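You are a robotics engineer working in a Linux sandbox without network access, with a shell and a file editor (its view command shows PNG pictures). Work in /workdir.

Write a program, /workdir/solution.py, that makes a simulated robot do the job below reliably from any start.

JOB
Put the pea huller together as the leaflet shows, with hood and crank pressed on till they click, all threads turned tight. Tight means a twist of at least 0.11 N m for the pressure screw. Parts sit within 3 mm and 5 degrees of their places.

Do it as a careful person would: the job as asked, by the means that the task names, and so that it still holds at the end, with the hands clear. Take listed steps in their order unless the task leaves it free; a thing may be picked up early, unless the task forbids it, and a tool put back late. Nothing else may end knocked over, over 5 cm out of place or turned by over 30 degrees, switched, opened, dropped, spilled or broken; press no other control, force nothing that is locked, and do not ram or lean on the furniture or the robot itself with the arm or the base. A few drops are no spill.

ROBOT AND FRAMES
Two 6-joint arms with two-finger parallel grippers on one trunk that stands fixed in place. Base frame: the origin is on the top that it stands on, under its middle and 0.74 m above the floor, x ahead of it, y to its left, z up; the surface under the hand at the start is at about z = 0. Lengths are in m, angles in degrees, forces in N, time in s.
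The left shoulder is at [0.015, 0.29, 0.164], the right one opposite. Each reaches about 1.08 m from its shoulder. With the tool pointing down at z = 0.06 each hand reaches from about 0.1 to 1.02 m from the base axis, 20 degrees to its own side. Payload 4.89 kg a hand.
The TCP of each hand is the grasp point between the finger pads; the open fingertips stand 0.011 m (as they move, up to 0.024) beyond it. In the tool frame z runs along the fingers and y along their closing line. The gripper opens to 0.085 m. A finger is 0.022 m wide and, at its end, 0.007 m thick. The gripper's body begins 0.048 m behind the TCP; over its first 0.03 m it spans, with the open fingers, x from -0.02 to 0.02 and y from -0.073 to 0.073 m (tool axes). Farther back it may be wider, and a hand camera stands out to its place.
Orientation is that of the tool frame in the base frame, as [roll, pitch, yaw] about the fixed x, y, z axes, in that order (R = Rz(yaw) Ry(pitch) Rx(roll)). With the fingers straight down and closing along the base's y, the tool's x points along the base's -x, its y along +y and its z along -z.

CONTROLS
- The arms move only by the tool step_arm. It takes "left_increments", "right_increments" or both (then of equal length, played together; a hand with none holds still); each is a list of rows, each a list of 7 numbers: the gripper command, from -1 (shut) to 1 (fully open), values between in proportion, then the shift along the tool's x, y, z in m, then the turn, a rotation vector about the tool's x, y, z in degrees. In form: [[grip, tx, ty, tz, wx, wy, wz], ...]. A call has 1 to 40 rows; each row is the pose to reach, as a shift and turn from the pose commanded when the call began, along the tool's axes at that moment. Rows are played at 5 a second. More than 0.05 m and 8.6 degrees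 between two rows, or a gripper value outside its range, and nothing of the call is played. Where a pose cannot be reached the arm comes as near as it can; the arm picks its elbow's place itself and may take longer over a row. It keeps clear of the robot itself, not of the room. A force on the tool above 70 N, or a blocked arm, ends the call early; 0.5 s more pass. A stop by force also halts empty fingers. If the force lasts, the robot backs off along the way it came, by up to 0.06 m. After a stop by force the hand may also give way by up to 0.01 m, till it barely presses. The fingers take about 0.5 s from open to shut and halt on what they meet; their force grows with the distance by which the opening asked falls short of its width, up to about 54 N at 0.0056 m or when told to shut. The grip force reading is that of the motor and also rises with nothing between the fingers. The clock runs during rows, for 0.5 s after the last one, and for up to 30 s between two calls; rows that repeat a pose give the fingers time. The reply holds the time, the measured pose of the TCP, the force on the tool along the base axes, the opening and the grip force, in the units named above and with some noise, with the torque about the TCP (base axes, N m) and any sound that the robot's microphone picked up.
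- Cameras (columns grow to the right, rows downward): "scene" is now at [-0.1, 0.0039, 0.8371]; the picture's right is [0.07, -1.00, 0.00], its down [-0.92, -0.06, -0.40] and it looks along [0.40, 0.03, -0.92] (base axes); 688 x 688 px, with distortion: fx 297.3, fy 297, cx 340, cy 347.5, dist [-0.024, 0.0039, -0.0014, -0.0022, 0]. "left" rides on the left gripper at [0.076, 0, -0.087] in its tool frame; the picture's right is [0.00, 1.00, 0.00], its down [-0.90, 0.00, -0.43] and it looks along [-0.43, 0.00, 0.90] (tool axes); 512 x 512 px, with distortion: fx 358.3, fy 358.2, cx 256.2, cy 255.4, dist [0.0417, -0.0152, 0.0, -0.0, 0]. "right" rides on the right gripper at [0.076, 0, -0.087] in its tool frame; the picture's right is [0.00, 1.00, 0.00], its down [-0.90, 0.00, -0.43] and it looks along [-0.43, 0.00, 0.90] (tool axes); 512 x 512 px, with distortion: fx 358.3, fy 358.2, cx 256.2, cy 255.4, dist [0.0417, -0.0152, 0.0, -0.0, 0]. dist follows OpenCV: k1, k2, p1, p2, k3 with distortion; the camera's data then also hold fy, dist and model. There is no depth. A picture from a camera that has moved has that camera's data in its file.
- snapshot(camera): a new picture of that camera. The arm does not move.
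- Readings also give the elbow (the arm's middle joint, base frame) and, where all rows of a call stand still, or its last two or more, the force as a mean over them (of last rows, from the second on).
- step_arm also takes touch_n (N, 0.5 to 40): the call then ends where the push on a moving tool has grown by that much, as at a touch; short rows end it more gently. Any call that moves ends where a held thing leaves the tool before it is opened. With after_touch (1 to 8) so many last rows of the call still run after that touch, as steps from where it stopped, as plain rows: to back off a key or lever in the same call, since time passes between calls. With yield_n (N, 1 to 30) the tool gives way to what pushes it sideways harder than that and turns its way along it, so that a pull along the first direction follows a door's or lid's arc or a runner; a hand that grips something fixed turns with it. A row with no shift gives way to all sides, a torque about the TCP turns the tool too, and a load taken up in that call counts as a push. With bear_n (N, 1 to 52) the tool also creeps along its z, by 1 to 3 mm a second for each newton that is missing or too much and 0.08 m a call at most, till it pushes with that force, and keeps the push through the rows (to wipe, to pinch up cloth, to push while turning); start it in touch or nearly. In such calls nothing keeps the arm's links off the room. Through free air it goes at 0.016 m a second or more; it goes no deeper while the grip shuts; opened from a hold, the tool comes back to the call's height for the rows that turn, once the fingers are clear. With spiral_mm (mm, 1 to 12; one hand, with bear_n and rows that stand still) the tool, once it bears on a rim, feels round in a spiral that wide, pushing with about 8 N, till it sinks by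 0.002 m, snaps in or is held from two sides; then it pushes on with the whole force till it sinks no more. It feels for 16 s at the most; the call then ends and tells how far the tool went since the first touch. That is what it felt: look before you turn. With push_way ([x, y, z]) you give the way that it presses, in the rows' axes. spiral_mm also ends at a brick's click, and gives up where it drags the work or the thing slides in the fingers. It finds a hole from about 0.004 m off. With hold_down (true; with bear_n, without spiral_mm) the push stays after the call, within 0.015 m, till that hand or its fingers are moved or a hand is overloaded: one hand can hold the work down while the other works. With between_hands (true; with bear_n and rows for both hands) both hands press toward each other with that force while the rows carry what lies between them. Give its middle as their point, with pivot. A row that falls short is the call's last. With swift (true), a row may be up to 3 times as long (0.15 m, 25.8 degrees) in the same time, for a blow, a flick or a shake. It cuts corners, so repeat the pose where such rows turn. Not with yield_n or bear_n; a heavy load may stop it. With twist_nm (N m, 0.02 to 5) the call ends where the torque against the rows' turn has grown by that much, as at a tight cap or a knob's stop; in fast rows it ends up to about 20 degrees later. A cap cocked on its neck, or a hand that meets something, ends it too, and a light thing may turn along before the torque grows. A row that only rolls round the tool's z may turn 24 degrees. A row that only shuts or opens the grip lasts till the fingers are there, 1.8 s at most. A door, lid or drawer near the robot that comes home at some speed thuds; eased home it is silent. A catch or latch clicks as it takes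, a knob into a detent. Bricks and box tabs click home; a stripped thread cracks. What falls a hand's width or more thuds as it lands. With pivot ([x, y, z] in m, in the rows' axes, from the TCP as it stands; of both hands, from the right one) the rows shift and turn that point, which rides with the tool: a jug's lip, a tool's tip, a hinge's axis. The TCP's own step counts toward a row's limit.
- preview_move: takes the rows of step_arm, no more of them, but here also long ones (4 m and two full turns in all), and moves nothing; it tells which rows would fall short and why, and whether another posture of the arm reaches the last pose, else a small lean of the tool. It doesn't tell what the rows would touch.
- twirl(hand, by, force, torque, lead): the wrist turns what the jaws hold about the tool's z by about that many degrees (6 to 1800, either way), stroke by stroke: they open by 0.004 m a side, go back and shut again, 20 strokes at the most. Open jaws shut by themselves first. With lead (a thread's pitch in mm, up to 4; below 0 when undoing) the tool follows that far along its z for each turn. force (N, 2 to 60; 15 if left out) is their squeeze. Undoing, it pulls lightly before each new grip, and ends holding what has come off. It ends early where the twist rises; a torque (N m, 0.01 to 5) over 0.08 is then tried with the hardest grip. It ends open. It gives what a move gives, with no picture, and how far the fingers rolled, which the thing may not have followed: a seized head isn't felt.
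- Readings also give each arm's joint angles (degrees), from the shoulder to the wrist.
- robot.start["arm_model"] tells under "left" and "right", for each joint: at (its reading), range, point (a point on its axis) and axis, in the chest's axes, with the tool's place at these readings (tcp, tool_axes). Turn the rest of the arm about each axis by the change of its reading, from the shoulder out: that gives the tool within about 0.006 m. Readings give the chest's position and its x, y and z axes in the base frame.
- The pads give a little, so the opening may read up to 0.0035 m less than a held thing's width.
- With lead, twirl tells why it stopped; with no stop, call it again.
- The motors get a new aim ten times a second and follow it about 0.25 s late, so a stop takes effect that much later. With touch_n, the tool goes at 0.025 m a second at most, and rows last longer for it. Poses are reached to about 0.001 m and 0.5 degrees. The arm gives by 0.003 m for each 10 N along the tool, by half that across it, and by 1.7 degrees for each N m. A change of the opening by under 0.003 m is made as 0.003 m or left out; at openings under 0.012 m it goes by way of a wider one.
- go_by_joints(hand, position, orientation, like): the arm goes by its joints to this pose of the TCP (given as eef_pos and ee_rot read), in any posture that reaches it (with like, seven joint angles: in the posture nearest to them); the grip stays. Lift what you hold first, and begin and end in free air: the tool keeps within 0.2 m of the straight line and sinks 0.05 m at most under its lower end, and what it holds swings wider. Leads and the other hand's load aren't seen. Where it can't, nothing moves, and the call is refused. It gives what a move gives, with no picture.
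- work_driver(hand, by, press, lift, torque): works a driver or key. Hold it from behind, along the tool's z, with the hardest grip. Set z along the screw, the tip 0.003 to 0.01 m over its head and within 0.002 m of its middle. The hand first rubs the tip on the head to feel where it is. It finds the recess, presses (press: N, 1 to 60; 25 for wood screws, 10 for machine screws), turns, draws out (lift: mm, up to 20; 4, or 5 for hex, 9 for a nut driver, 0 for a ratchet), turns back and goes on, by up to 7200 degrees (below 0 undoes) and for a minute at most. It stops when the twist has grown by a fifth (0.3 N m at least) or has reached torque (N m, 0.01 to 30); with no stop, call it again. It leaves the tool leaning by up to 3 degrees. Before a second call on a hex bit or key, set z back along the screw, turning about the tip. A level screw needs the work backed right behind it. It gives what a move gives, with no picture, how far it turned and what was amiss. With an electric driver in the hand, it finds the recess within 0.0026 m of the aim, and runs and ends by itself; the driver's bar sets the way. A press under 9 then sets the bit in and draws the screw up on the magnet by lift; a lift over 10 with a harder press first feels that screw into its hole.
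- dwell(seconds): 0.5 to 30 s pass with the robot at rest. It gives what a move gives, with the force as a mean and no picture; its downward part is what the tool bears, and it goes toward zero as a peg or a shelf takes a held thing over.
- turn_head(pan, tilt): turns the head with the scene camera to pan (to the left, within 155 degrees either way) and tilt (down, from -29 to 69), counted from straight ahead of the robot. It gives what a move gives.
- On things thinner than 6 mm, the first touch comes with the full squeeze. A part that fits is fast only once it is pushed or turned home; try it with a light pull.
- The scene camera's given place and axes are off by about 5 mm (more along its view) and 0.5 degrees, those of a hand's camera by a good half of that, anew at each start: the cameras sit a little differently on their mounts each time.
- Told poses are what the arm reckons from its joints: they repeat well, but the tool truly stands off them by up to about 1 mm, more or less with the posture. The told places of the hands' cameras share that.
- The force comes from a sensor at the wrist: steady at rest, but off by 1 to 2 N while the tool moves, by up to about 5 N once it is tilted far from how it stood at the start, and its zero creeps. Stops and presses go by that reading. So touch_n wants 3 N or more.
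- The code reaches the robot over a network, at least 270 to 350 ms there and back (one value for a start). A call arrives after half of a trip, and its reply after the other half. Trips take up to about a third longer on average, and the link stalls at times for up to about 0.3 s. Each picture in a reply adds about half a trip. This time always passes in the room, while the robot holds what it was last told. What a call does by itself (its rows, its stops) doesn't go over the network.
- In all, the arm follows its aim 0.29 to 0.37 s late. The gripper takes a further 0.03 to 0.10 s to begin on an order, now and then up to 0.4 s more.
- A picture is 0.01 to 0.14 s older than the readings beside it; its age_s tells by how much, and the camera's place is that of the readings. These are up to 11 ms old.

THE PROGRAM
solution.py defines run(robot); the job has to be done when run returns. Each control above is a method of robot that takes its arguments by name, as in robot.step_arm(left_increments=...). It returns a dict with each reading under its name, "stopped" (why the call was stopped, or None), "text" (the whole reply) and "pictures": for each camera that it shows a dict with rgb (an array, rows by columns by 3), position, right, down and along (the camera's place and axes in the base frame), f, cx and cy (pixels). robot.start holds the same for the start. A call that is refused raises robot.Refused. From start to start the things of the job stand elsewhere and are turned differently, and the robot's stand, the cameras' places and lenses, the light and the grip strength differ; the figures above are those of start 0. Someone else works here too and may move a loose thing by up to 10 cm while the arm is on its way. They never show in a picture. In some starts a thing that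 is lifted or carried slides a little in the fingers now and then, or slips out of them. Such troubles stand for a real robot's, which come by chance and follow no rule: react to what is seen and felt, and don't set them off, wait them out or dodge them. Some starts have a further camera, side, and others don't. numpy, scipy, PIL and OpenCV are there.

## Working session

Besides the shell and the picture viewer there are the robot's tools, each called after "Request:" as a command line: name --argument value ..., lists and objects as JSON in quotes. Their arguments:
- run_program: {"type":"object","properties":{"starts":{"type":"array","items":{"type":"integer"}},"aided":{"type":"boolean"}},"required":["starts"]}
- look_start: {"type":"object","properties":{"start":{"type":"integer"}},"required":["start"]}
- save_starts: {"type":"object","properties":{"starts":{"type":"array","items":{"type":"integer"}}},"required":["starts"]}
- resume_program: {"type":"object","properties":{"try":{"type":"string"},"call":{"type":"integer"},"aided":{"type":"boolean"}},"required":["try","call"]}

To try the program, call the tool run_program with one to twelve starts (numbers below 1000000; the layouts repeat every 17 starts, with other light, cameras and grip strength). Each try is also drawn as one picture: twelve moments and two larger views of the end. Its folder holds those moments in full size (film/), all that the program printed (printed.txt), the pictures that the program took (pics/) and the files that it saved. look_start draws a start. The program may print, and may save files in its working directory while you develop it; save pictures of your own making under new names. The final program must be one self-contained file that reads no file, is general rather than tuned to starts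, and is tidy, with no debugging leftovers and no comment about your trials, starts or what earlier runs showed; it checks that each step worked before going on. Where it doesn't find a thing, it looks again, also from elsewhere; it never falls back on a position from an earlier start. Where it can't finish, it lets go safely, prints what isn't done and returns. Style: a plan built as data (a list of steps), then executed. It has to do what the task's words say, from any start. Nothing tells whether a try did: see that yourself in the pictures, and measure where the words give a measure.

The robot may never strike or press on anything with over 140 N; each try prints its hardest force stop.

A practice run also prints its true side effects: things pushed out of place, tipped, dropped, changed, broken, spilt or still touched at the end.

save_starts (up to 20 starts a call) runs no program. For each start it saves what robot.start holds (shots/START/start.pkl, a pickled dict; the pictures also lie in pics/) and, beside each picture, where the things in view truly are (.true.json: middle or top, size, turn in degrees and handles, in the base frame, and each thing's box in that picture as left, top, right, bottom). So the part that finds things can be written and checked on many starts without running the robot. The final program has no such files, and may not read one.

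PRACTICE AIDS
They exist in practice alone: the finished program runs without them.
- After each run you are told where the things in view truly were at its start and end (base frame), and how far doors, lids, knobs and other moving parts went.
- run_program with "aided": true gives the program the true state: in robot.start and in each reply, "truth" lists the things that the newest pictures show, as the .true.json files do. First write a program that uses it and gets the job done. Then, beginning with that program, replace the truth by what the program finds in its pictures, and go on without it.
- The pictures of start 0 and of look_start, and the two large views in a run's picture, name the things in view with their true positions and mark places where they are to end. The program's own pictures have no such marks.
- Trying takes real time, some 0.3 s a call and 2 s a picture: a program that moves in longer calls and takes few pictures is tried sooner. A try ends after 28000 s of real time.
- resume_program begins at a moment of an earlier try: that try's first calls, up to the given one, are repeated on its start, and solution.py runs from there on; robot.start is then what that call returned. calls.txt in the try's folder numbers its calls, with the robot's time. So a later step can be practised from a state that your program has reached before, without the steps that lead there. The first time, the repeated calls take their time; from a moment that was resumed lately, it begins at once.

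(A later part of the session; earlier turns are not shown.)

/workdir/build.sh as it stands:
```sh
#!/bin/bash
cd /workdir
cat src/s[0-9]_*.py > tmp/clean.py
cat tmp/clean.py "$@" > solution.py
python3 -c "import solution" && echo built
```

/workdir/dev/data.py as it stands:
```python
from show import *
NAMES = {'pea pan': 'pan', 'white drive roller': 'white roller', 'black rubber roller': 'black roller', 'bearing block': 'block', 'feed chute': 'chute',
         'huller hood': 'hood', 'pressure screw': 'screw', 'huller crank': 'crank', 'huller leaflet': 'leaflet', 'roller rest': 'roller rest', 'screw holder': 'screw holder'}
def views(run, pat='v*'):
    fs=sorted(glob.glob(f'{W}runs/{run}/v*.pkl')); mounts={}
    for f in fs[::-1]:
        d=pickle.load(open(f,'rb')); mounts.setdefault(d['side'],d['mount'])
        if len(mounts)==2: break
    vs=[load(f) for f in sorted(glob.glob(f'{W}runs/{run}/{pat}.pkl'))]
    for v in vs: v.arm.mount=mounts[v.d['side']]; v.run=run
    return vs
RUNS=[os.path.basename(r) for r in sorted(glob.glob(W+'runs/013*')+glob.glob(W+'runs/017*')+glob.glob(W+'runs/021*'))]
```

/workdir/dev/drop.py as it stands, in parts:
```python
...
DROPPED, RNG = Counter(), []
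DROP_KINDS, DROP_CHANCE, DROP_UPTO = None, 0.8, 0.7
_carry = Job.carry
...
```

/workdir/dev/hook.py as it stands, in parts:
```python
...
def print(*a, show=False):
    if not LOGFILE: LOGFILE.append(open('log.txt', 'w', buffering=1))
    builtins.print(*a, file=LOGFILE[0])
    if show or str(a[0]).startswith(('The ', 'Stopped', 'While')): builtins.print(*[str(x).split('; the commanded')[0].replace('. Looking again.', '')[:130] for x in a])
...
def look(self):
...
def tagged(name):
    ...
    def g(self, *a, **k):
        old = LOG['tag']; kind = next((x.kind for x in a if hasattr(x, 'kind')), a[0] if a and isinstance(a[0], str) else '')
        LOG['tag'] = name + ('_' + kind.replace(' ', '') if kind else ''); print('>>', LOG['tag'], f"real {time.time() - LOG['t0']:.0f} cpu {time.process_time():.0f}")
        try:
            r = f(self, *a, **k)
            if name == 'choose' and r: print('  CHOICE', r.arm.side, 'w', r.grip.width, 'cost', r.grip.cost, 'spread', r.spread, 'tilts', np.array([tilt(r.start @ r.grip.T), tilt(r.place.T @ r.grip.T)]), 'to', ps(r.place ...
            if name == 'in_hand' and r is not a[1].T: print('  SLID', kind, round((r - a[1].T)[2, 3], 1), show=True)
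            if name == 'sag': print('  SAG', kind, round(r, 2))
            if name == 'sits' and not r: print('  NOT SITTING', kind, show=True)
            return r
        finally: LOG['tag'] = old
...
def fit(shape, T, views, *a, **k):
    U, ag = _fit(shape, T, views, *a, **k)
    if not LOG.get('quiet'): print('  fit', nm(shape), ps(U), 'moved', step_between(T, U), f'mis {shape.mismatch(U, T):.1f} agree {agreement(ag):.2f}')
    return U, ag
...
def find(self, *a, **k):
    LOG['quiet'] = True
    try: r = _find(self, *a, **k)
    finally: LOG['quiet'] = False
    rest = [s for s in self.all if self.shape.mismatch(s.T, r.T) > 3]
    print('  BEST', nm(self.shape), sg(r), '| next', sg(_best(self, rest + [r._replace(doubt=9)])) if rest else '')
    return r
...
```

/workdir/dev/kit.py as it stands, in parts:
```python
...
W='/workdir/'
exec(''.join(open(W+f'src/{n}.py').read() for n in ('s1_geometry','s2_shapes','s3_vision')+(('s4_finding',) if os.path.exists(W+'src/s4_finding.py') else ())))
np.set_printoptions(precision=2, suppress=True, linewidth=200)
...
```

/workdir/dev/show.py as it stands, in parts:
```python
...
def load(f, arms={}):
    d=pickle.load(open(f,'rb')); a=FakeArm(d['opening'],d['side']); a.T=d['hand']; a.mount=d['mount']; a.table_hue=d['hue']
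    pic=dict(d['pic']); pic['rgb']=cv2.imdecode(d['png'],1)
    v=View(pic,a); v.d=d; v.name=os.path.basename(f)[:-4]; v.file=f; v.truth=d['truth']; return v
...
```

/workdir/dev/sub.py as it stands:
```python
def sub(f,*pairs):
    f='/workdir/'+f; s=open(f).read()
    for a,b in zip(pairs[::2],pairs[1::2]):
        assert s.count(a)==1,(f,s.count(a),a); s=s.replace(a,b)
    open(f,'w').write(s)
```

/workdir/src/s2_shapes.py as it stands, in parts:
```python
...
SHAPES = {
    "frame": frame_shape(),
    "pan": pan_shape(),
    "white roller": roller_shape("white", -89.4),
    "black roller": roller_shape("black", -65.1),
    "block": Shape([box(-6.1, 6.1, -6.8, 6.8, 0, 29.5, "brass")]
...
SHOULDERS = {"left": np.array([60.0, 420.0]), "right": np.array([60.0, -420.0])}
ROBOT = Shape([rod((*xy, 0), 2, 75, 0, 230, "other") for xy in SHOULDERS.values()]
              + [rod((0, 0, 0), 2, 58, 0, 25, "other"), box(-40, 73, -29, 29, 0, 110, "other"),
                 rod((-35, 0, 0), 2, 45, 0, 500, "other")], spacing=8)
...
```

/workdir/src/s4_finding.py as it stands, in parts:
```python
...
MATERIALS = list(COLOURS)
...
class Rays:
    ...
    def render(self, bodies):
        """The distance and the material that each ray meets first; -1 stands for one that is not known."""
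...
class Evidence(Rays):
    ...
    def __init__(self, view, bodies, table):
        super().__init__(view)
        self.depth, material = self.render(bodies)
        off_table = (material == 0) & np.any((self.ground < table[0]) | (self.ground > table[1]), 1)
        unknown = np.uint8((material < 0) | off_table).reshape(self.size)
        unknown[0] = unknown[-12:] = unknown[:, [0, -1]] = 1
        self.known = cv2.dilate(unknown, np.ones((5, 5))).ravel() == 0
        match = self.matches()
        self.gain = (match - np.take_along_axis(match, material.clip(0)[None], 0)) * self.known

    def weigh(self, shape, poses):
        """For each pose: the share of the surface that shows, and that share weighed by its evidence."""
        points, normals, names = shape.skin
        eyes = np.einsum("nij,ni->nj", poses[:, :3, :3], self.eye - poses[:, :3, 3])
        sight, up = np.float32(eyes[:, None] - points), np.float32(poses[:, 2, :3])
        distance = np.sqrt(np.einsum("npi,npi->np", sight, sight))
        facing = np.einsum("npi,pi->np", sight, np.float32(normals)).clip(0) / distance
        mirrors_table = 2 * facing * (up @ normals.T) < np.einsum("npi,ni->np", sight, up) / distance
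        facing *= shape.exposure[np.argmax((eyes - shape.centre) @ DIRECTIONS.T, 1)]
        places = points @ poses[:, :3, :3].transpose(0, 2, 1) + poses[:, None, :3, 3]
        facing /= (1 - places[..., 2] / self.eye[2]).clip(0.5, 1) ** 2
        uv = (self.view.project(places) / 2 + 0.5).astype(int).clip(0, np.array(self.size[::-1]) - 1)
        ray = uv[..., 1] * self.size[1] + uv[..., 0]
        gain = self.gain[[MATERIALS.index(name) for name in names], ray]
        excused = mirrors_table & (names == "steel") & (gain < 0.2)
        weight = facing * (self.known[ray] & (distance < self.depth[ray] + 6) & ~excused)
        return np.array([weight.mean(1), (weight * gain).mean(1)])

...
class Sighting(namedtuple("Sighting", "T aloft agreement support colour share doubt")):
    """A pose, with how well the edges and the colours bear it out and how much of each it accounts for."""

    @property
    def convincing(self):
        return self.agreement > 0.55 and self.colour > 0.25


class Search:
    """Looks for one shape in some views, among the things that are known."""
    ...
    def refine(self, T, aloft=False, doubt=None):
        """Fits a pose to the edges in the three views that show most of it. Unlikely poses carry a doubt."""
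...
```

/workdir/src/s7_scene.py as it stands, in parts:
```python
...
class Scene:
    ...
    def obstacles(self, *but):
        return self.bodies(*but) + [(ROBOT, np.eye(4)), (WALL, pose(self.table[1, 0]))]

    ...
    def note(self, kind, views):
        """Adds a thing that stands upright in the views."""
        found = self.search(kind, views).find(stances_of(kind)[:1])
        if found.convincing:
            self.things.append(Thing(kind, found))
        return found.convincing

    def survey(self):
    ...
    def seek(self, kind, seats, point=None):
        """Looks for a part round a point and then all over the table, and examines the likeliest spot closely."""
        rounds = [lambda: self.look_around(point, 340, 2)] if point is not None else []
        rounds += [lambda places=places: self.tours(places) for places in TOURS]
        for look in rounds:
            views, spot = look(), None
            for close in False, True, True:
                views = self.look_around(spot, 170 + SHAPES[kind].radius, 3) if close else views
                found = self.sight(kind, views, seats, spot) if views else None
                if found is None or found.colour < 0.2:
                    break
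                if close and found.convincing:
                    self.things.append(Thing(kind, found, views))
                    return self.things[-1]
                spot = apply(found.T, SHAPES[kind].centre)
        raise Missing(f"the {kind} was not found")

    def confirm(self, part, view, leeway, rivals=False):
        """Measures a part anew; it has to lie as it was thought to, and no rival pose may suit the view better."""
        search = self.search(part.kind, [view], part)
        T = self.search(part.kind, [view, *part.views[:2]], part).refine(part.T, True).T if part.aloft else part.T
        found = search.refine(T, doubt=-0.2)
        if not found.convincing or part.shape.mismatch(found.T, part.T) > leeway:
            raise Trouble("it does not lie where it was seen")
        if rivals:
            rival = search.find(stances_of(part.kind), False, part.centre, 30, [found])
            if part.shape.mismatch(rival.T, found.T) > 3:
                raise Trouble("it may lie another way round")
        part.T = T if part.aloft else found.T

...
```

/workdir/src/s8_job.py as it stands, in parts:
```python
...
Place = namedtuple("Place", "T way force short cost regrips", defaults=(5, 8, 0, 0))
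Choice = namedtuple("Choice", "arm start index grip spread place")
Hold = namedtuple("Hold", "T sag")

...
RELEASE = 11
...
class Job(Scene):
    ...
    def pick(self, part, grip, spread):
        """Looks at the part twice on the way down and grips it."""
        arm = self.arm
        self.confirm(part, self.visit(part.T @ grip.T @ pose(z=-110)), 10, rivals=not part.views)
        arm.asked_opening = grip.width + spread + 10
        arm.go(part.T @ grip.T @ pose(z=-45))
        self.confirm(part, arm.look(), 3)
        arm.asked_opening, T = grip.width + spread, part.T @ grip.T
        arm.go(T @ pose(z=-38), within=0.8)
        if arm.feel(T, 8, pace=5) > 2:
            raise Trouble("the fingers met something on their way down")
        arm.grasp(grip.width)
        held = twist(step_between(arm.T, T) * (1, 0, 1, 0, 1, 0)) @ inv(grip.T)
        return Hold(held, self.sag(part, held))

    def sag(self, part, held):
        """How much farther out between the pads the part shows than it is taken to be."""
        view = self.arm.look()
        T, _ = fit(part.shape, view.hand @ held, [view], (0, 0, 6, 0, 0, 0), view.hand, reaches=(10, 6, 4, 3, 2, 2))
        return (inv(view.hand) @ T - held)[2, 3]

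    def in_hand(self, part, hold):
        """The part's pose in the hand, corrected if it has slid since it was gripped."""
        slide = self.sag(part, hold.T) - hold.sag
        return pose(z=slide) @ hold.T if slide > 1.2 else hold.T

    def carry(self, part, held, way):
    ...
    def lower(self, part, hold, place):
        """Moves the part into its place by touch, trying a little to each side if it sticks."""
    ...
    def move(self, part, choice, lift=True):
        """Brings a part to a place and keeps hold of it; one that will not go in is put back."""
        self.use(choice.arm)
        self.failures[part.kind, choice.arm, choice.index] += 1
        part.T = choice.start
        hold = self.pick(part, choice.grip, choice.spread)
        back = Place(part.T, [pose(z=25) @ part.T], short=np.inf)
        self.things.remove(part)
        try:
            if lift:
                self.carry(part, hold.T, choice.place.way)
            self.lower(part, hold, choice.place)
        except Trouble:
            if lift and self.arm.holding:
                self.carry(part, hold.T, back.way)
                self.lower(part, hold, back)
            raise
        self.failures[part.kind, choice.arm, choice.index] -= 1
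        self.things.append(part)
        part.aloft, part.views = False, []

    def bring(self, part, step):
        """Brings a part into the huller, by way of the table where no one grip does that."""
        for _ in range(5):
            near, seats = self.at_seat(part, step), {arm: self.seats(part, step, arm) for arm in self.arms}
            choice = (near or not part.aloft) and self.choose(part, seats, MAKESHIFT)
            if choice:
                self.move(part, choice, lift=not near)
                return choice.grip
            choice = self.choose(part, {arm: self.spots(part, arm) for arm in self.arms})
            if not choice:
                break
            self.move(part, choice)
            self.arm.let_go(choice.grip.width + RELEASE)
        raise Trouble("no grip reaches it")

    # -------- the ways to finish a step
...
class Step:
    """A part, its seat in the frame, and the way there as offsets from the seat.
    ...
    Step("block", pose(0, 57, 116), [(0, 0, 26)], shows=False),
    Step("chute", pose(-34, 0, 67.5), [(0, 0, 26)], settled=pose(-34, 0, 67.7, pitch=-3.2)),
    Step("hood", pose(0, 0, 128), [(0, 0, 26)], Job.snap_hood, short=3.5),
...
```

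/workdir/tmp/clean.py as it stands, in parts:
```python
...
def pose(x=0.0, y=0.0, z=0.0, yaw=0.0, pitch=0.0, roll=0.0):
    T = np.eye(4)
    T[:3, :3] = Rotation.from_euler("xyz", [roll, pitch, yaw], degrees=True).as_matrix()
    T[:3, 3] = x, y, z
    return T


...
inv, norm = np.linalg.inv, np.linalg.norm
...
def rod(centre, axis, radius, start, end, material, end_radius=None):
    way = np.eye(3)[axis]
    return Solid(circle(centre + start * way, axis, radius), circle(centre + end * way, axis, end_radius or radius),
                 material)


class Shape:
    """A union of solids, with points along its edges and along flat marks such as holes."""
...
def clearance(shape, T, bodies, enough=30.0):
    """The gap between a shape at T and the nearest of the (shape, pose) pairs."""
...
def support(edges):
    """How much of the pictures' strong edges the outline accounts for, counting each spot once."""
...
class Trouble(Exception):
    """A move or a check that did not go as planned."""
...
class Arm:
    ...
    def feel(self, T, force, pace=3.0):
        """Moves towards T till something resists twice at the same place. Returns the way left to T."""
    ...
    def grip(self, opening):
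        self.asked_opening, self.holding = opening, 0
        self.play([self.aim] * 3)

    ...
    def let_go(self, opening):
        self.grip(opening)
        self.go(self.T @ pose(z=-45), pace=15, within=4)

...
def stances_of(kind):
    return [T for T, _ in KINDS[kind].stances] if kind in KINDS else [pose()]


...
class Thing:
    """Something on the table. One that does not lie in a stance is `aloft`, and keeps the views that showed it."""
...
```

View /workdir/tmp/a.jpg

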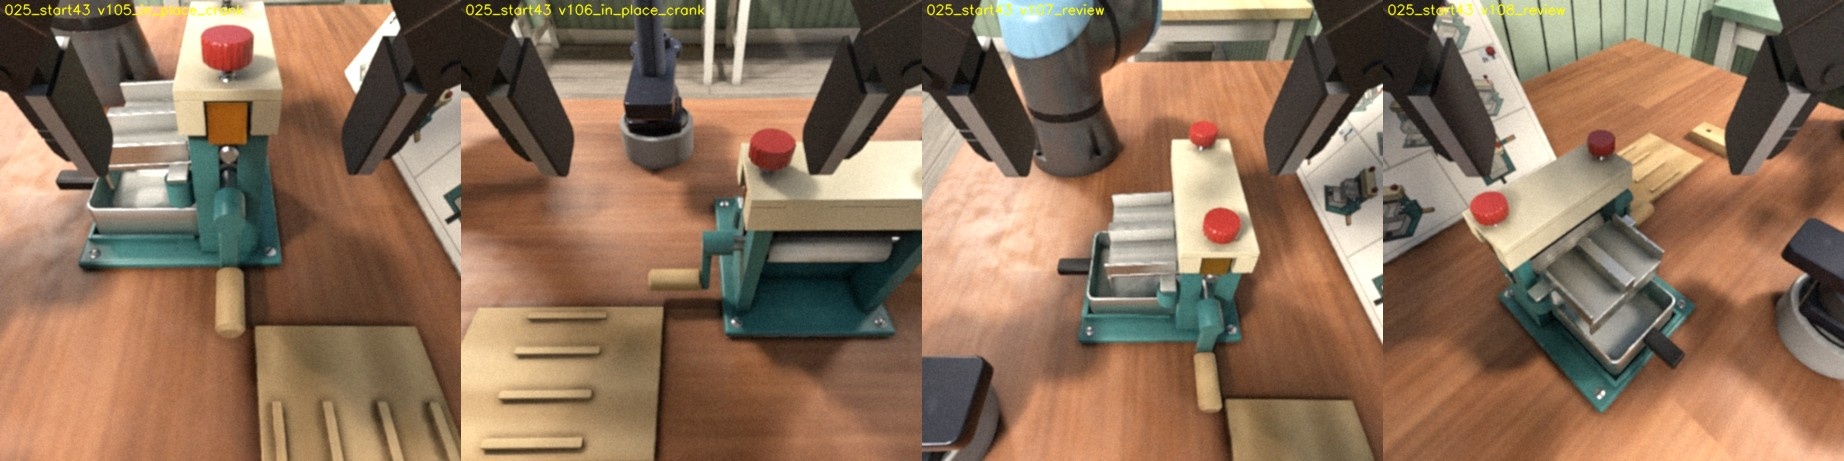

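```bash
cd /workdir && grep -A200 ">> seek_chute" runs/025_start40/log.txt | grep "VIEW\|BEST" | cut -c1-200; cat dev/seek.py dev/s1.py
```

```text
  VIEW v073_seek_chute
  VIEW v074_seek_chute
  BEST chute [ 182.9 -159.   106.6  124.   -23.6  149.5] aloft a0.34 e122 c0.34 s0.05 d0.15 | next [ 181.1 -165.7  105.7  121.2  -23.9  151.8] aloft a0.34 e118 c0.32 s0.05 d0.15
  VIEW v075_seek_chute
  VIEW v076_seek_chute
  VIEW v077_seek_chute
  BEST chute [ 234.1 -102.9   33.1   -5.5    7.3   -0.7] aloft a0.81 e721 c0.20 s0.18 d0.15 | next [ 193.4 -102.2   38.7    5.1   -8.1  179.7] aloft a0.70 e587 c0.13 s0.12 d0.15
  VIEW v078_seek_chute
  VIEW v079_seek_chute
  VIEW v080_seek_chute
  VIEW v081_seek_chute
  VIEW v082_seek_chute
  VIEW v083_seek_chute
  BEST chute [246.1 -89.6  -0.    0.   -0.    2.6] a0.50 e176 c0.06 s0.04 d0.00 | next [ 227.8 -116.5   89.9  128.2  -33.9 -113.3] aloft a0.34 e132 c0.49 s0.06 d0.15
  VIEW v084_seek_chute
  VIEW v085_seek_chute
  VIEW v086_seek_chute
  VIEW v087_seek_chute
  VIEW v088_seek_chute
  VIEW v089_seek_chute
  VIEW v090_seek_chute
  VIEW v091_seek_chute
  VIEW v092_seek_chute
  VIEW v093_seek_chute
  BEST chute [ 234.3 -102.4   31.8   -5.5    6.1   -0.4] aloft a0.75 e406 c0.16 s0.15 d0.15 | next [ 193.3 -103.3   37.6    6.7   -5.6  179.1] aloft a0.64 e338 c0.10 s0.09 d0.15
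# offline benchmark of seek situations: groups of consecutive seek views
from data import *
import time, itertools, warnings; warnings.simplefilter('ignore')
exec(open(W+'src/s6_parts.py').read())
KN={k.replace(' ',''):k for k in SHAPES}
def groups(run):
    """(kind, files) for each call of sight, from the log"""
    out=[]; cur=[]
    for l in open(f'{W}runs/{run}/log.txt'):
        if l.startswith('  VIEW'):
            n=l.split()[1]; cur=cur+[n] if '_seek_' in n else []
        elif l.startswith('  BEST') and cur: out.append((KN[cur[0].split('_')[-1]],cur,l.strip())); cur=[]
    return out
def setup(run,names,kind):
    vs=[load(f'{W}runs/{run}/{n}.pkl') for n in names]; d=vs[-1].d
    return vs,[(SHAPES[k],T) for k,T,_ in d['things']],d['table']
def ps(T): return np.r_[T[:3,3],Rotation.from_matrix(T[:3,:3]).as_euler('xyz',degrees=True)].round(1)
def edgesdraw(sh,v,T,scale=2.6,size=(520,400),gain=1.0,dots=True,others=()):
    e=find_edges(sh,T,v,v.tone,2,others); img=draw(v,[],scale,gain=gain)
    uv=v.project(e.points)
    for p,o,c in zip((uv+.5)*scale-.5,e.offset,e.contrast) if dots else (): cv2.circle(img,(int(p[0]*8),int(p[1]*8)),7,(0,200,0) if abs(o)<1.2 and c>0.04 else (0,0,255),-1,cv2.LINE_AA,3)
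    c=v.project(apply(T,sh.centre)[None])[0].clip(0,511)*scale
    return np.ascontiguousarray(cv2.getRectSubPix(img,size,(float(int(c[0]))+.5,float(int(c[1]))+.5))[::-1,::-1])
from seek import *
_b=Search.best
def b(s,ss): s.all=ss; return _b(s,ss)
Search.best=b
def sg(s): return f"{ps(s.T)} {'aloft ' if s.aloft else ''}a{s.agreement:.2f} c{s.colour:.2f} s{s.share:.2f} d{s.doubt:.2f}"
run=sys.argv[1]
for k,n,l in groups(run):
    if len(n)>3: continue
    vs,bodies,table=setup(run,n,k); t0=time.time(); S=Search(SHAPES[k],vs,bodies,table); r=S.find(stances_of(k),True)
    rest=[s for s in S.all if S.shape.mismatch(s.T,r.T)>8]
    print(n[0][:4],len(n),sg(r),'|',sg(_b(S,rest+[r._replace(doubt=9)])),len(S.all),f'{time.time()-t0:.0f}s',flush=True)
```

```bash
cd /workdir/dev && python3 - <<'E'
from sub import sub
sub('src/s2_shapes.py','''ROBOT = Shape([rod((*xy, 0), 2, 75, 0, 230, "other") for xy in SHOULDERS.values()]''',
'''ROBOT = Shape([rod((*xy, 0), 2, *size, "other") for xy in SHOULDERS.values() for size in ((75, 0, 30), (90, 30, 230))]''')
sub('src/s4_finding.py','''        self.depth, material = self.render(bodies)
''','''        self.depth, material = self.render(bodies)
        self.behind = material
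''','''        gain = self.gain[[MATERIALS.index(name) for name in names], ray]
''','''        materials = [MATERIALS.index(name) for name in names]
        facing *= np.where(self.behind[ray] == materials, 0.4, 1)
        gain = self.gain[materials, ray]
''','''    @property
    def convincing(self):
        return self.agreement > 0.55 and self.colour > 0.25
''','''    def convinces(self, agreement=0.55):
        return self.agreement > agreement and self.colour > 0.25
''')
sub('src/s7_scene.py','''        if found.convincing:
            self.things.append(Thing(kind, found))
        return found.convincing
''','''        if found.convinces():
            self.things.append(Thing(kind, found))
        return found.convinces()
''','close and found.convincing','close and found.convinces()','if not found.convincing or','if not found.convinces(0.42) or')
sub('src/s8_job.py','Hold = namedtuple("Hold", "T sag")','Hold = namedtuple("Hold", "T sag support")',
'return Hold(held, self.sag(part, held))','return Hold(held, *self.sag(part, held))',
'''        """How much farther out between the pads the part shows than it is taken to be."""
        view = self.arm.look()
        T, _ = fit(''','''        """How much farther out between the pads the part shows than it is taken to be, and how well it shows there."""
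        view = self.arm.look()
        T, edges = fit(''','''        return (inv(view.hand) @ T - held)[2, 3]
''','''        return (inv(view.hand) @ T - held)[2, 3], support(edges)
''','''        slide = self.sag(part, hold.T) - hold.sag
        return pose(z=slide) @ hold.T if slide > 1.2 else hold.T
''','''        sag, shown = self.sag(part, hold.T)
        if shown < hold.support / 2:
            raise Trouble("it has turned in the fingers")
        return pose(z=sag - hold.sag) @ hold.T if sag - hold.sag > 1.2 else hold.T

    def draw_out(self, part):
        """Takes a part that stands close to the robot's feet a little aside, so that it can be lifted past them."""
        def room(shift, bodies):
            return min(clearance(part.shape, pose(z=z) @ shift @ part.T, bodies, 6) for z in (10, 40, 80))

        if room(pose(), [(ROBOT, np.eye(4))]) < 4:
            shifts = [pose(x, y) for x, y in product(range(-20, 21, 5), repeat=2)]
            shift = max(shifts, key=lambda shift: room(shift, self.obstacles()) - norm(shift[:2, 3]) / 20)
            self.arm.feel(pose(z=4) @ shift @ self.arm.aim, 15)
            part.T = shift @ part.T
''','''        back = Place(part.T, [pose(z=25) @ part.T], short=np.inf)
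        self.things.remove(part)
        try:
''','''        self.things.remove(part)
        self.draw_out(part)
        back = Place(part.T, [pose(z=40) @ part.T], short=np.inf)
        try:
''','self.lower(part, hold, back)','self.lower(part, hold._replace(support=0), back)',
'''            self.move(part, choice)
            self.arm.let_go(choice.grip.width + RELEASE)
''','''            self.move(part, choice)
            part.T = choice.place.T
            self.arm.let_go(choice.grip.width + RELEASE)
''','Step("chute", pose(-34, 0, 67.5), [(0, 0, 26)]','Step("chute", pose(-34, 0, 67.5), [(0, 0, 34)]')
sub('dev/hook.py',"print('  SAG', kind, round(r, 2))","print('  SAG', kind, round(r[0], 2), round(r[1]))")
E
cd .. && ./build.sh dev/hook.py && cd dev && grep -n "convincing" *.py | head; python3 s1.py 025_start40; cat > dup.py <<'E'
# duplicates: with all things known, what is the best leftover for each small kind in the survey views?
from seek import *
for run in sorted(glob.glob(W+'runs/025*'))[int(sys.argv[1])::2]:
    fs=sorted(glob.glob(run+'/v*')); pick=[f for f in fs if '_pick' in f][0]; d=pickle.load(open(pick,'rb'))
    vs=[load(f) for f in fs[:fs.index(pick)]]
    for v in vs:
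        late=[u for u in vs if u.d['side']==v.d['side']][-1]; v.arm.table_hue=late.d['hue']
        v.arm.mount=[m for m in (pickle.load(open(f,'rb')) for f in fs[::-3]) if m['side']==v.d['side']][0]['mount']
    bodies=[(SHAPES[k],T) for k,T,_ in d['things']]; out=[]
    for k in 'block','screw':
        S=Search(SHAPES[k],vs,bodies,d['table']); r=S.find(stances_of(k)[:1])
        out.append(f'{k} a{r.agreement:.2f} c{r.colour:.2f} dup'+' '.join(f'{S.refine(T).colour:.2f}' for kk,T,_ in d['things'] if kk==k))
    print(run[-7:],*out,flush=True)
E
export OMP_NUM_THREADS=1 OPENBLAS_NUM_THREADS=1; python3 dup.py 0 & python3 dup.py 1; wait
```

```text
built
v042 2 [ 417.5 -226.8   11.   -95.4   90.     0. ] a0.86 c0.93 s0.45 d0.00 | [ 435.2 -208.8   11.   174.7   90.     0. ] a0.45 c0.70 s0.37 d0.00 53 6s
v044 3 [ 417.9 -226.7   11.   -94.1   90.     0. ] a0.73 c0.94 s0.73 d0.00 | [ 417.9 -226.7   11.   -94.1   90.     0. ] a0.73 c0.94 s0.73 d9.00 93 13s
v073 2 [ 182.9 -159.   106.6  124.   -23.6  149.5] aloft a0.34 c0.44 s0.05 d0.15 | [ 188.8 -159.9  110.9  123.5  -25.   148.1] aloft a0.31 c0.41 s0.05 d0.15 20 4s
v075 3 [222.7 -37.   65.   51.5 -64.4  42.5] aloft a0.33 c0.63 s0.12 d0.90 | [226.8 -31.5  60.3  57.4 -63.7  38.1] aloft a0.35 c0.63 s0.12 d0.90 28 8s
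start35 block a0.00 c0.00 dup-0.02 -0.09 screw a0.86 c0.04 dup0.02 0.06
start34 block a0.90 c0.03 dup0.03 -0.03 screw a0.60 c0.00 dup0.03 0.04
start36 block a0.00 c0.00 dup-0.01 -0.05 screw a0.84 c0.06 dup0.06 0.02
start37 block a0.49 c0.41 dup0.03 -0.01 screw a0.38 c0.23 dup0.06 0.01
start38 block a0.90 c-0.02 dup-0.06 -0.02 screw a0.84 c0.07 dup0.05 0.06
start39 block a0.00 c0.00 dup-0.03 0.02 screw a0.77 c0.03 dup0.05 0.02
start40 block a0.87 c0.04 dup0.04 -0.00 screw a0.42 c0.06 dup0.02 -0.03
start41 block a0.88 c0.05 dup-0.01 0.02 screw a0.90 c0.03 dup0.00 0.01
start42 block a0.85 c0.03 dup0.03 -0.02 screw a0.86 c0.07 dup0.01 0.06
start43 block a0.82 c0.05 dup-0.02 0.05 screw a0.15 c0.00 dup0.03 0.12
```

```bash
cd /workdir && rm -rf runs/00* runs/01[0-8]*/pics && sed -i 's/DROP_KINDS, DROP_CHANCE, DROP_UPTO = None, 0.8, 0.7/DROP_KINDS, DROP_CHANCE, DROP_UPTO = None, 0.6, 0.5/' dev/drop.py && ./build.sh dev/hook.py dev/drop.py
```

```text
built
```

Request:
run_program --starts '[6,8,10,12,13,14,15,16]' --aided true

```text
start 6: the program ran to its end; ended at 1817 s after 773 calls; force stops 0; side effects: ps feed was dropped, not set down; ps lower was dropped, not set down; ps bearing was dropped, not set down; ps pan was dropped, not set down; picture: runs/026_start6/film.png
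truly, at the start (base frame, m): pea pan middle [0.122, 0.089, 0.018], turned 163.0 degrees; white drive roller middle [0.298, -0.33, 0.023], turned 62.0 degrees; black rubber roller middle [0.363, -0.331, 0.023], turned 3.0 degrees; bearing block middle [0.387, -0.162, 0.015], turned -173.0 degrees; bearing block middle [0.119, -0.283, 0.015], turned 137.0 degrees; feed chute middle [0.107, 0.271, 0.019], turned 79.0 degrees; huller hood middle [0.369, 0.225, 0.013], turned 65.0 degrees; pressure screw middle [0.44, -0.346, 0.014], turned -33.0 degrees; pressure screw middle [0.368, -0.563, 0.014], turned -137.0 degrees; huller crank middle [0.194, -0.251, 0.01], turned 2.0 degrees; huller leaflet middle [0.587, -0.129, 0.133], turned -88.0 degrees; screw holder middle [0.315, -0.465, 0.009], turned 0.0 degrees
truly, at the end (base frame, m): pea pan middle [0.203, -0.099, 0.026], turned -90.0 degrees; white drive roller middle [0.291, -0.111, 0.08], turned -180.0 degrees; black rubber roller middle [0.29, -0.099, 0.11], turned 0.0 degrees; bearing block middle [0.29, -0.156, 0.131], turned 90.0 degrees; bearing block middle [0.29, -0.043, 0.131], turned 90.0 degrees; feed chute middle [0.235, -0.1, 0.086], turned -90.0 degrees; huller hood middle [0.29, -0.1, 0.141], turned 90.0 degrees; pressure screw middle [0.29, -0.157, 0.161], turned 43.0 degrees; pressure screw middle [0.29, -0.043, 0.161], turned -25.0 degrees; huller crank middle [0.29, -0.207, 0.052], turned 180.0 degrees
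The pan: it does not lie where it was seen
  DROP pan [216. 176. 174.]
  DROP white roller [ 299. -318.  167.]
  SLID white roller 1.4
  DROP block [ 357. -158.  210.]
The block: it does not lie where it was seen
  SLID block 2.5
  DROP chute [111. 259. 219.]
The hood: it slipped out of the fingers
  DROP screw [ 439. -346.  144.]
The crank: it slipped out of the fingers

start 8: the program ran to its end; ended at 1680 s after 760 calls; force stops 0; side effects: ps pan was dropped, not set down; ps upper was dropped, not set down; ps bearing was dropped, not set down; ps bearing was dropped, not set down; ps feed was dropped, not set down; ps hood was dropped, not set down; picture: runs/026_start8/film.png
truly, at the start (base frame, m): pea pan middle [0.324, 0.196, 0.018], turned 73.0 degrees; white drive roller middle [0.283, -0.243, 0.023], turned 76.0 degrees; black rubber roller middle [0.347, -0.229, 0.023], turned 18.0 degrees; bearing block middle [0.373, -0.107, 0.015], turned 49.0 degrees; bearing block middle [0.43, -0.319, 0.015], turned 166.0 degrees; feed chute middle [0.096, 0.163, 0.019], turned 67.0 degrees; huller hood middle [0.372, 0.349, 0.013], turned -127.0 degrees; pressure screw middle [0.078, -0.148, 0.014], turned -131.0 degrees; pressure screw middle [0.191, -0.279, 0.014], turned 117.0 degrees; huller crank middle [0.171, -0.127, 0.01], turned -6.0 degrees; huller leaflet middle [0.592, -0.042, 0.133], turned -97.0 degrees
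truly, at the end (base frame, m): pea pan middle [0.203, 0.0, 0.026], turned -90.0 degrees; white drive roller middle [0.291, -0.011, 0.08], turned -180.0 degrees; feed chute middle [0.235, 0.0, 0.086], turned -90.0 degrees; huller hood middle [0.29, 0.0, 0.141], turned 90.0 degrees; pressure screw middle [0.29, -0.057, 0.161], turned -91.0 degrees; pressure screw middle [0.29, 0.057, 0.161], turned 170.0 degrees; huller crank middle [0.29, -0.107, 0.052], turned 179.0 degrees
  DROP pan [336. 127. 211.]
  SLID pan 3.2
  SLID pan 2.3
  DROP white roller [ 281. -231.  133.]
  DROP black roller [ 346. -230.  167.]
  DROP block [353. -92. 208.]
The block: it may lie another way round
  DROP block [ 410. -266.  215.]
  DROP chute [107. 155. 224.]
  DROP hood [373. 347. 168.]
  DROP screw [  76. -148.  144.]
  DROP screw [ 188. -280.  244.]

start 10: the program ran to its end; ended at 1423 s after 648 calls; force stops 0; side effects: ps upper was dropped, not set down; ps hood was dropped, not set down; ps bearing was dropped, not set down; picture: runs/026_start10/film.png
truly, at the start (base frame, m): pea pan middle [0.248, 0.205, 0.018], turned -106.0 degrees; white drive roller middle [0.283, -0.17, 0.023], turned 76.0 degrees; black rubber roller middle [0.347, -0.156, 0.023], turned 17.0 degrees; bearing block middle [0.416, -0.275, 0.015], turned 16.0 degrees; bearing block middle [0.034, -0.129, 0.015], turned -147.0 degrees; feed chute middle [0.058, 0.217, 0.019], turned -55.0 degrees; huller hood middle [0.335, 0.339, 0.013], turned 15.0 degrees; pressure screw middle [0.156, -0.296, 0.014], turned -104.0 degrees; pressure screw middle [0.373, -0.021, 0.014], turned -3.0 degrees; huller crank middle [0.119, -0.116, 0.01], turned 34.0 degrees; huller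 leaflet middle [0.603, 0.05, 0.133], turned -83.0 degrees; roller rest middle [0.315, -0.157, 0.007], turned -88.0 degrees; screw holder middle [0.315, -0.315, 0.009], turned 0.0 degrees
truly, at the end (base frame, m): pea pan middle [0.204, 0.051, 0.026], turned -90.0 degrees; white drive roller middle [0.29, 0.039, 0.08], turned 180.0 degrees; feed chute middle [0.235, 0.05, 0.086], turned -90.0 degrees; huller hood middle [0.29, 0.05, 0.141], turned -90.0 degrees; pressure screw middle [0.29, 0.107, 0.161], turned -46.0 degrees; pressure screw middle [0.29, -0.007, 0.161], turned -75.0 degrees; huller crank middle [0.29, -0.057, 0.052], turned 179.0 degrees
  DROP black roller [ 346. -157.  201.]
  DROP block [  34. -129.  138.]
  DROP block [ 417. -274.  215.]
  DROP hood [341. 323. 206.]
  DROP crank [ 150. -112.  235.]

start 12: the program ran to its end; ended at 1835 s after 828 calls; force stops 0; side effects: ps bearing was dropped, not set down; ps pan was dropped, not set down; ps upper was dropped, not set down; ps hood was dropped, not set down; picture: runs/026_start12/film.png
truly, at the start (base frame, m): pea pan middle [0.248, 0.067, 0.018], turned 7.0 degrees; white drive roller middle [0.198, -0.333, 0.023], turned 73.0 degrees; black rubber roller middle [0.262, -0.323, 0.023], turned 14.0 degrees; bearing block middle [0.331, -0.361, 0.015], turned -159.0 degrees; bearing block middle [0.331, -0.418, 0.015], turned -150.0 degrees; feed chute middle [0.063, 0.262, 0.019], turned 127.0 degrees; huller hood middle [0.21, 0.309, 0.013], turned -115.0 degrees; pressure screw middle [0.325, -0.205, 0.014], turned -69.0 degrees; pressure screw middle [0.271, -0.111, 0.014], turned -92.0 degrees; huller crank middle [0.003, -0.261, 0.01], turned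 11.0 degrees; huller leaflet middle [0.514, -0.129, 0.133], turned -92.0 degrees; screw holder middle [0.215, -0.465, 0.009], turned 0.0 degrees
truly, at the end (base frame, m): pea pan middle [0.103, -0.101, 0.026], turned -90.0 degrees; white drive roller middle [0.242, -0.13, 0.035], turned 113.0 degrees; black rubber roller middle [0.195, -0.096, 0.111], turned -40.0 degrees; bearing block middle [0.032, -0.081, 0.011], turned -174.0 degrees; bearing block middle [0.266, 0.103, 0.011], turned -126.0 degrees; feed chute middle [0.135, -0.1, 0.086], turned -90.0 degrees; huller hood middle [0.017, 0.081, 0.025], turned -174.0 degrees; pressure screw middle [-0.043, 0.074, 0.016], turned 155.0 degrees; pressure screw middle [0.189, -0.042, 0.133], turned -36.0 degrees; huller crank middle [0.003, -0.261, 0.01], turned 11.0 degrees
  DROP pan [193.   2. 211.]
The white roller: it may lie another way round
  DROP black roller [ 262. -323.  202.]
The block: it does not lie where it was seen
  DROP block [ 350. -328.  209.]
  DROP hood [219. 197. 206.]
  DROP screw [ 324. -206.  144.]
  DROP screw [260. -99. 244.]
The screw: it does not lie where it was seen
The screw: it did not turn tight
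Stopped: the screw was not found. Not done: screw, crank.

start 13: the program ran to its end; ended at 1930 s after 841 calls; force stops 0; side effects: ps pan was dropped, not set down; ps bearing was dropped, not set down; ps upper was dropped, not set down; ps bearing was dropped, not set down; picture: runs/026_start13/film.png
truly, at the start (base frame, m): pea pan middle [0.137, 0.2, 0.018], turned 108.0 degrees; white drive roller middle [0.329, -0.154, 0.023], turned 77.0 degrees; black rubber roller middle [0.393, -0.139, 0.023], turned 18.0 degrees; bearing block middle [0.431, -0.278, 0.015], turned 53.0 degrees; bearing block middle [0.183, -0.284, 0.015], turned -11.0 degrees; feed chute middle [0.246, 0.42, 0.019], turned -122.0 degrees; huller hood middle [0.395, 0.372, 0.013], turned 73.0 degrees; pressure screw middle [0.37, 0.066, 0.014], turned 98.0 degrees; pressure screw middle [0.126, -0.225, 0.014], turned 71.0 degrees; huller crank middle [0.137, -0.058, 0.01], turned -25.0 degrees; huller leaflet middle [0.579, 0.013, 0.133], turned -91.0 degrees; screw holder middle [0.315, -0.315, 0.009], turned 0.0 degrees; roller rest middle [0.361, -0.141, 0.007], turned -87.0 degrees
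truly, at the end (base frame, m): pea pan middle [0.202, 0.05, 0.026], turned -90.0 degrees; white drive roller middle [0.29, 0.039, 0.08], turned -180.0 degrees; feed chute middle [0.235, 0.05, 0.086], turned -90.0 degrees; huller hood middle [0.29, 0.05, 0.141], turned -90.0 degrees; pressure screw middle [0.29, -0.007, 0.161], turned -103.0 degrees; pressure screw middle [0.29, 0.107, 0.161], turned 118.0 degrees; huller crank middle [0.29, -0.057, 0.052], turned 179.0 degrees
The pan: it does not lie where it was seen
  DROP pan [161. 256. 210.]
  DROP black roller [ 393. -140.  167.]
  DROP block [ 183. -284.  209.]
  DROP block [ 380. -173.  214.]
  DROP chute [242. 424. 152.]
  DROP hood [395. 372. 129.]
  DROP screw [374.  58. 182.]
  SLID screw 1.6
  DROP crank [156. -82. 126.]

start 14: the program ran to its end; ended at 1631 s after 729 calls; force stops 0; side effects: ps upper was dropped, not set down; ps feed was dropped, not set down; ps pan was dropped, not set down; picture: runs/026_start14/film.png
truly, at the start (base frame, m): pea pan middle [0.238, 0.193, 0.018], turned 56.0 degrees; white drive roller middle [0.287, -0.186, 0.023], turned 76.0 degrees; black rubber roller middle [0.351, -0.171, 0.023], turned 17.0 degrees; bearing block middle [0.351, 0.134, 0.015], turned 144.0 degrees; bearing block middle [0.338, -0.058, 0.015], turned -97.0 degrees; feed chute middle [0.203, 0.347, 0.019], turned -22.0 degrees; huller hood middle [0.383, 0.353, 0.013], turned 140.0 degrees; pressure screw middle [0.195, -0.392, 0.014], turned -62.0 degrees; pressure screw middle [0.466, -0.203, 0.014], turned 113.0 degrees; huller crank middle [0.114, -0.062, 0.01], turned -31.0 degrees; huller leaflet middle [0.541, 0.053, 0.133], turned -88.0 degrees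; roller rest middle [0.319, -0.172, 0.007], turned -88.0 degrees; screw holder middle [0.315, -0.315, 0.009], turned 0.0 degrees
truly, at the end (base frame, m): pea pan middle [0.203, 0.049, 0.026], turned -90.0 degrees; white drive roller middle [0.29, 0.039, 0.08], turned 180.0 degrees; feed chute middle [0.235, 0.05, 0.086], turned -90.0 degrees; huller hood middle [0.29, 0.05, 0.141], turned 90.0 degrees; pressure screw middle [0.29, -0.007, 0.161], turned -173.0 degrees; pressure screw middle [0.29, 0.107, 0.161], turned -178.0 degrees; huller crank middle [0.29, -0.057, 0.052], turned 179.0 degrees
  DROP pan [272. 160. 211.]
  DROP white roller [ 287. -173.  132.]
  DROP black roller [ 349. -172.  202.]
  DROP chute [203. 344. 182.]
  SLID chute 2.3
The chute: it may lie another way round
  DROP hood [384. 352. 129.]
  DROP screw [ 228. -327.  223.]

start 15: the program ran to its end; ended at 1485 s after 653 calls; force stops 0; side effects: none; picture: runs/026_start15/film.png
truly, at the start (base frame, m): pea pan middle [0.375, 0.222, 0.018], turned -16.0 degrees; white drive roller middle [0.297, -0.115, 0.023], turned 76.0 degrees; black rubber roller middle [0.36, -0.101, 0.023], turned 17.0 degrees; bearing block middle [0.169, -0.133, 0.015], turned -153.0 degrees; bearing block middle [0.405, 0.023, 0.015], turned 23.0 degrees; feed chute middle [0.377, 0.439, 0.019], turned -74.0 degrees; huller hood middle [0.099, 0.222, 0.013], turned 53.0 degrees; pressure screw middle [0.46, -0.302, 0.014], turned 152.0 degrees; pressure screw middle [0.493, -0.164, 0.014], turned 95.0 degrees; huller crank middle [0.112, -0.039, 0.01], turned 19.0 degrees; huller leaflet middle [0.599, 0.085, 0.133], turned -92.0 degrees; roller rest middle [0.328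, -0.102, 0.007], turned -89.0 degrees; screw holder middle [0.315, -0.265, 0.009], turned 0.0 degrees
truly, at the end (base frame, m): pea pan middle [0.203, 0.099, 0.026], turned -90.0 degrees; white drive roller middle [0.29, 0.089, 0.08], turned 0.0 degrees; black rubber roller middle [0.29, 0.101, 0.11], turned 0.0 degrees; bearing block middle [0.29, 0.157, 0.131], turned -90.0 degrees; feed chute middle [0.235, 0.1, 0.086], turned -90.0 degrees; huller hood middle [0.29, 0.1, 0.141], turned 90.0 degrees; pressure screw middle [0.29, 0.043, 0.161], turned 63.0 degrees; pressure screw middle [0.29, 0.157, 0.161], turned 139.0 degrees; huller crank middle [0.29, -0.007, 0.052], turned 180.0 degrees
  DROP white roller [ 295. -103.  202.]
  DROP chute [375. 322. 223.]
The chute: it slipped out of the fingers
  DROP hood [ 98. 223. 130.]
The hood: it slipped out of the fingers
  SLID hood 5.1
  DROP screw [ 460. -301.  224.]
  DROP crank [160. -42. 128.]

start 16: the program ran to its end; ended at 2589 s after 1103 calls; force stops 0; side effects: ps feed was dropped, not set down; ps bearing was dropped, not set down; ps upper was dropped, not set down; picture: runs/026_start16/film.png
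truly, at the start (base frame, m): pea pan middle [0.238, 0.056, 0.018], turned -87.0 degrees; white drive roller middle [0.284, -0.327, 0.023], turned 72.0 degrees; black rubber roller middle [0.348, -0.318, 0.023], turned 13.0 degrees; bearing block middle [0.398, -0.102, 0.015], turned -37.0 degrees; bearing block middle [0.474, -0.314, 0.015], turned 123.0 degrees; feed chute middle [0.105, 0.261, 0.019], turned -56.0 degrees; huller hood middle [0.331, 0.315, 0.013], turned 99.0 degrees; pressure screw middle [0.417, -0.191, 0.014], turned -168.0 degrees; huller crank middle [0.102, -0.198, 0.01], turned 1.0 degrees; huller leaflet middle [0.596, -0.033, 0.133], turned -90.0 degrees; screw holder middle [0.315, -0.465, 0.009], turned 0.0 degrees; roller rest middle [0.316, -0.317, 0.007], turned -92.0 degrees
truly, at the end (base frame, m): pea pan middle [0.203, -0.1, 0.026], turned -90.0 degrees; white drive roller middle [0.291, -0.113, 0.08], turned -180.0 degrees; feed chute middle [0.235, -0.1, 0.086], turned -90.0 degrees; huller hood middle [0.29, -0.1, 0.141], turned 90.0 degrees; pressure screw middle [0.29, -0.157, 0.161], turned 144.0 degrees; pressure screw middle [0.153, -0.418, 0.013], turned 65.0 degrees; huller crank middle [0.102, -0.198, 0.01], turned 1.0 degrees
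  DROP pan [186.  52. 174.]
  DROP black roller [ 346. -236.  201.]
The block: it does not lie where it was seen
  DROP block [419. -55. 207.]
The block: it has turned in the fingers
  DROP chute [103. 259. 185.]
The hood: it slipped out of the fingers
The hood: it slipped out of the fingers
The screw: it does not lie where it was seen
  DROP screw [ 463. -126.  145.]
  DROP screw [ 180. -263.  245.]
The screw: no grip reaches it
The screw: no grip reaches it
The screw: the fingers met something on their way down
The screw: no grip reaches it
The screw: no grip reaches it
The screw: no grip reaches it
The screw: no grip reaches it
The screw: no grip reaches it
The screw: no grip reaches it
The screw: the fingers met something on their way down
The screw: the fingers met something on their way down
Stopped: the screw could not be fitted. Not done: screw, crank.
```

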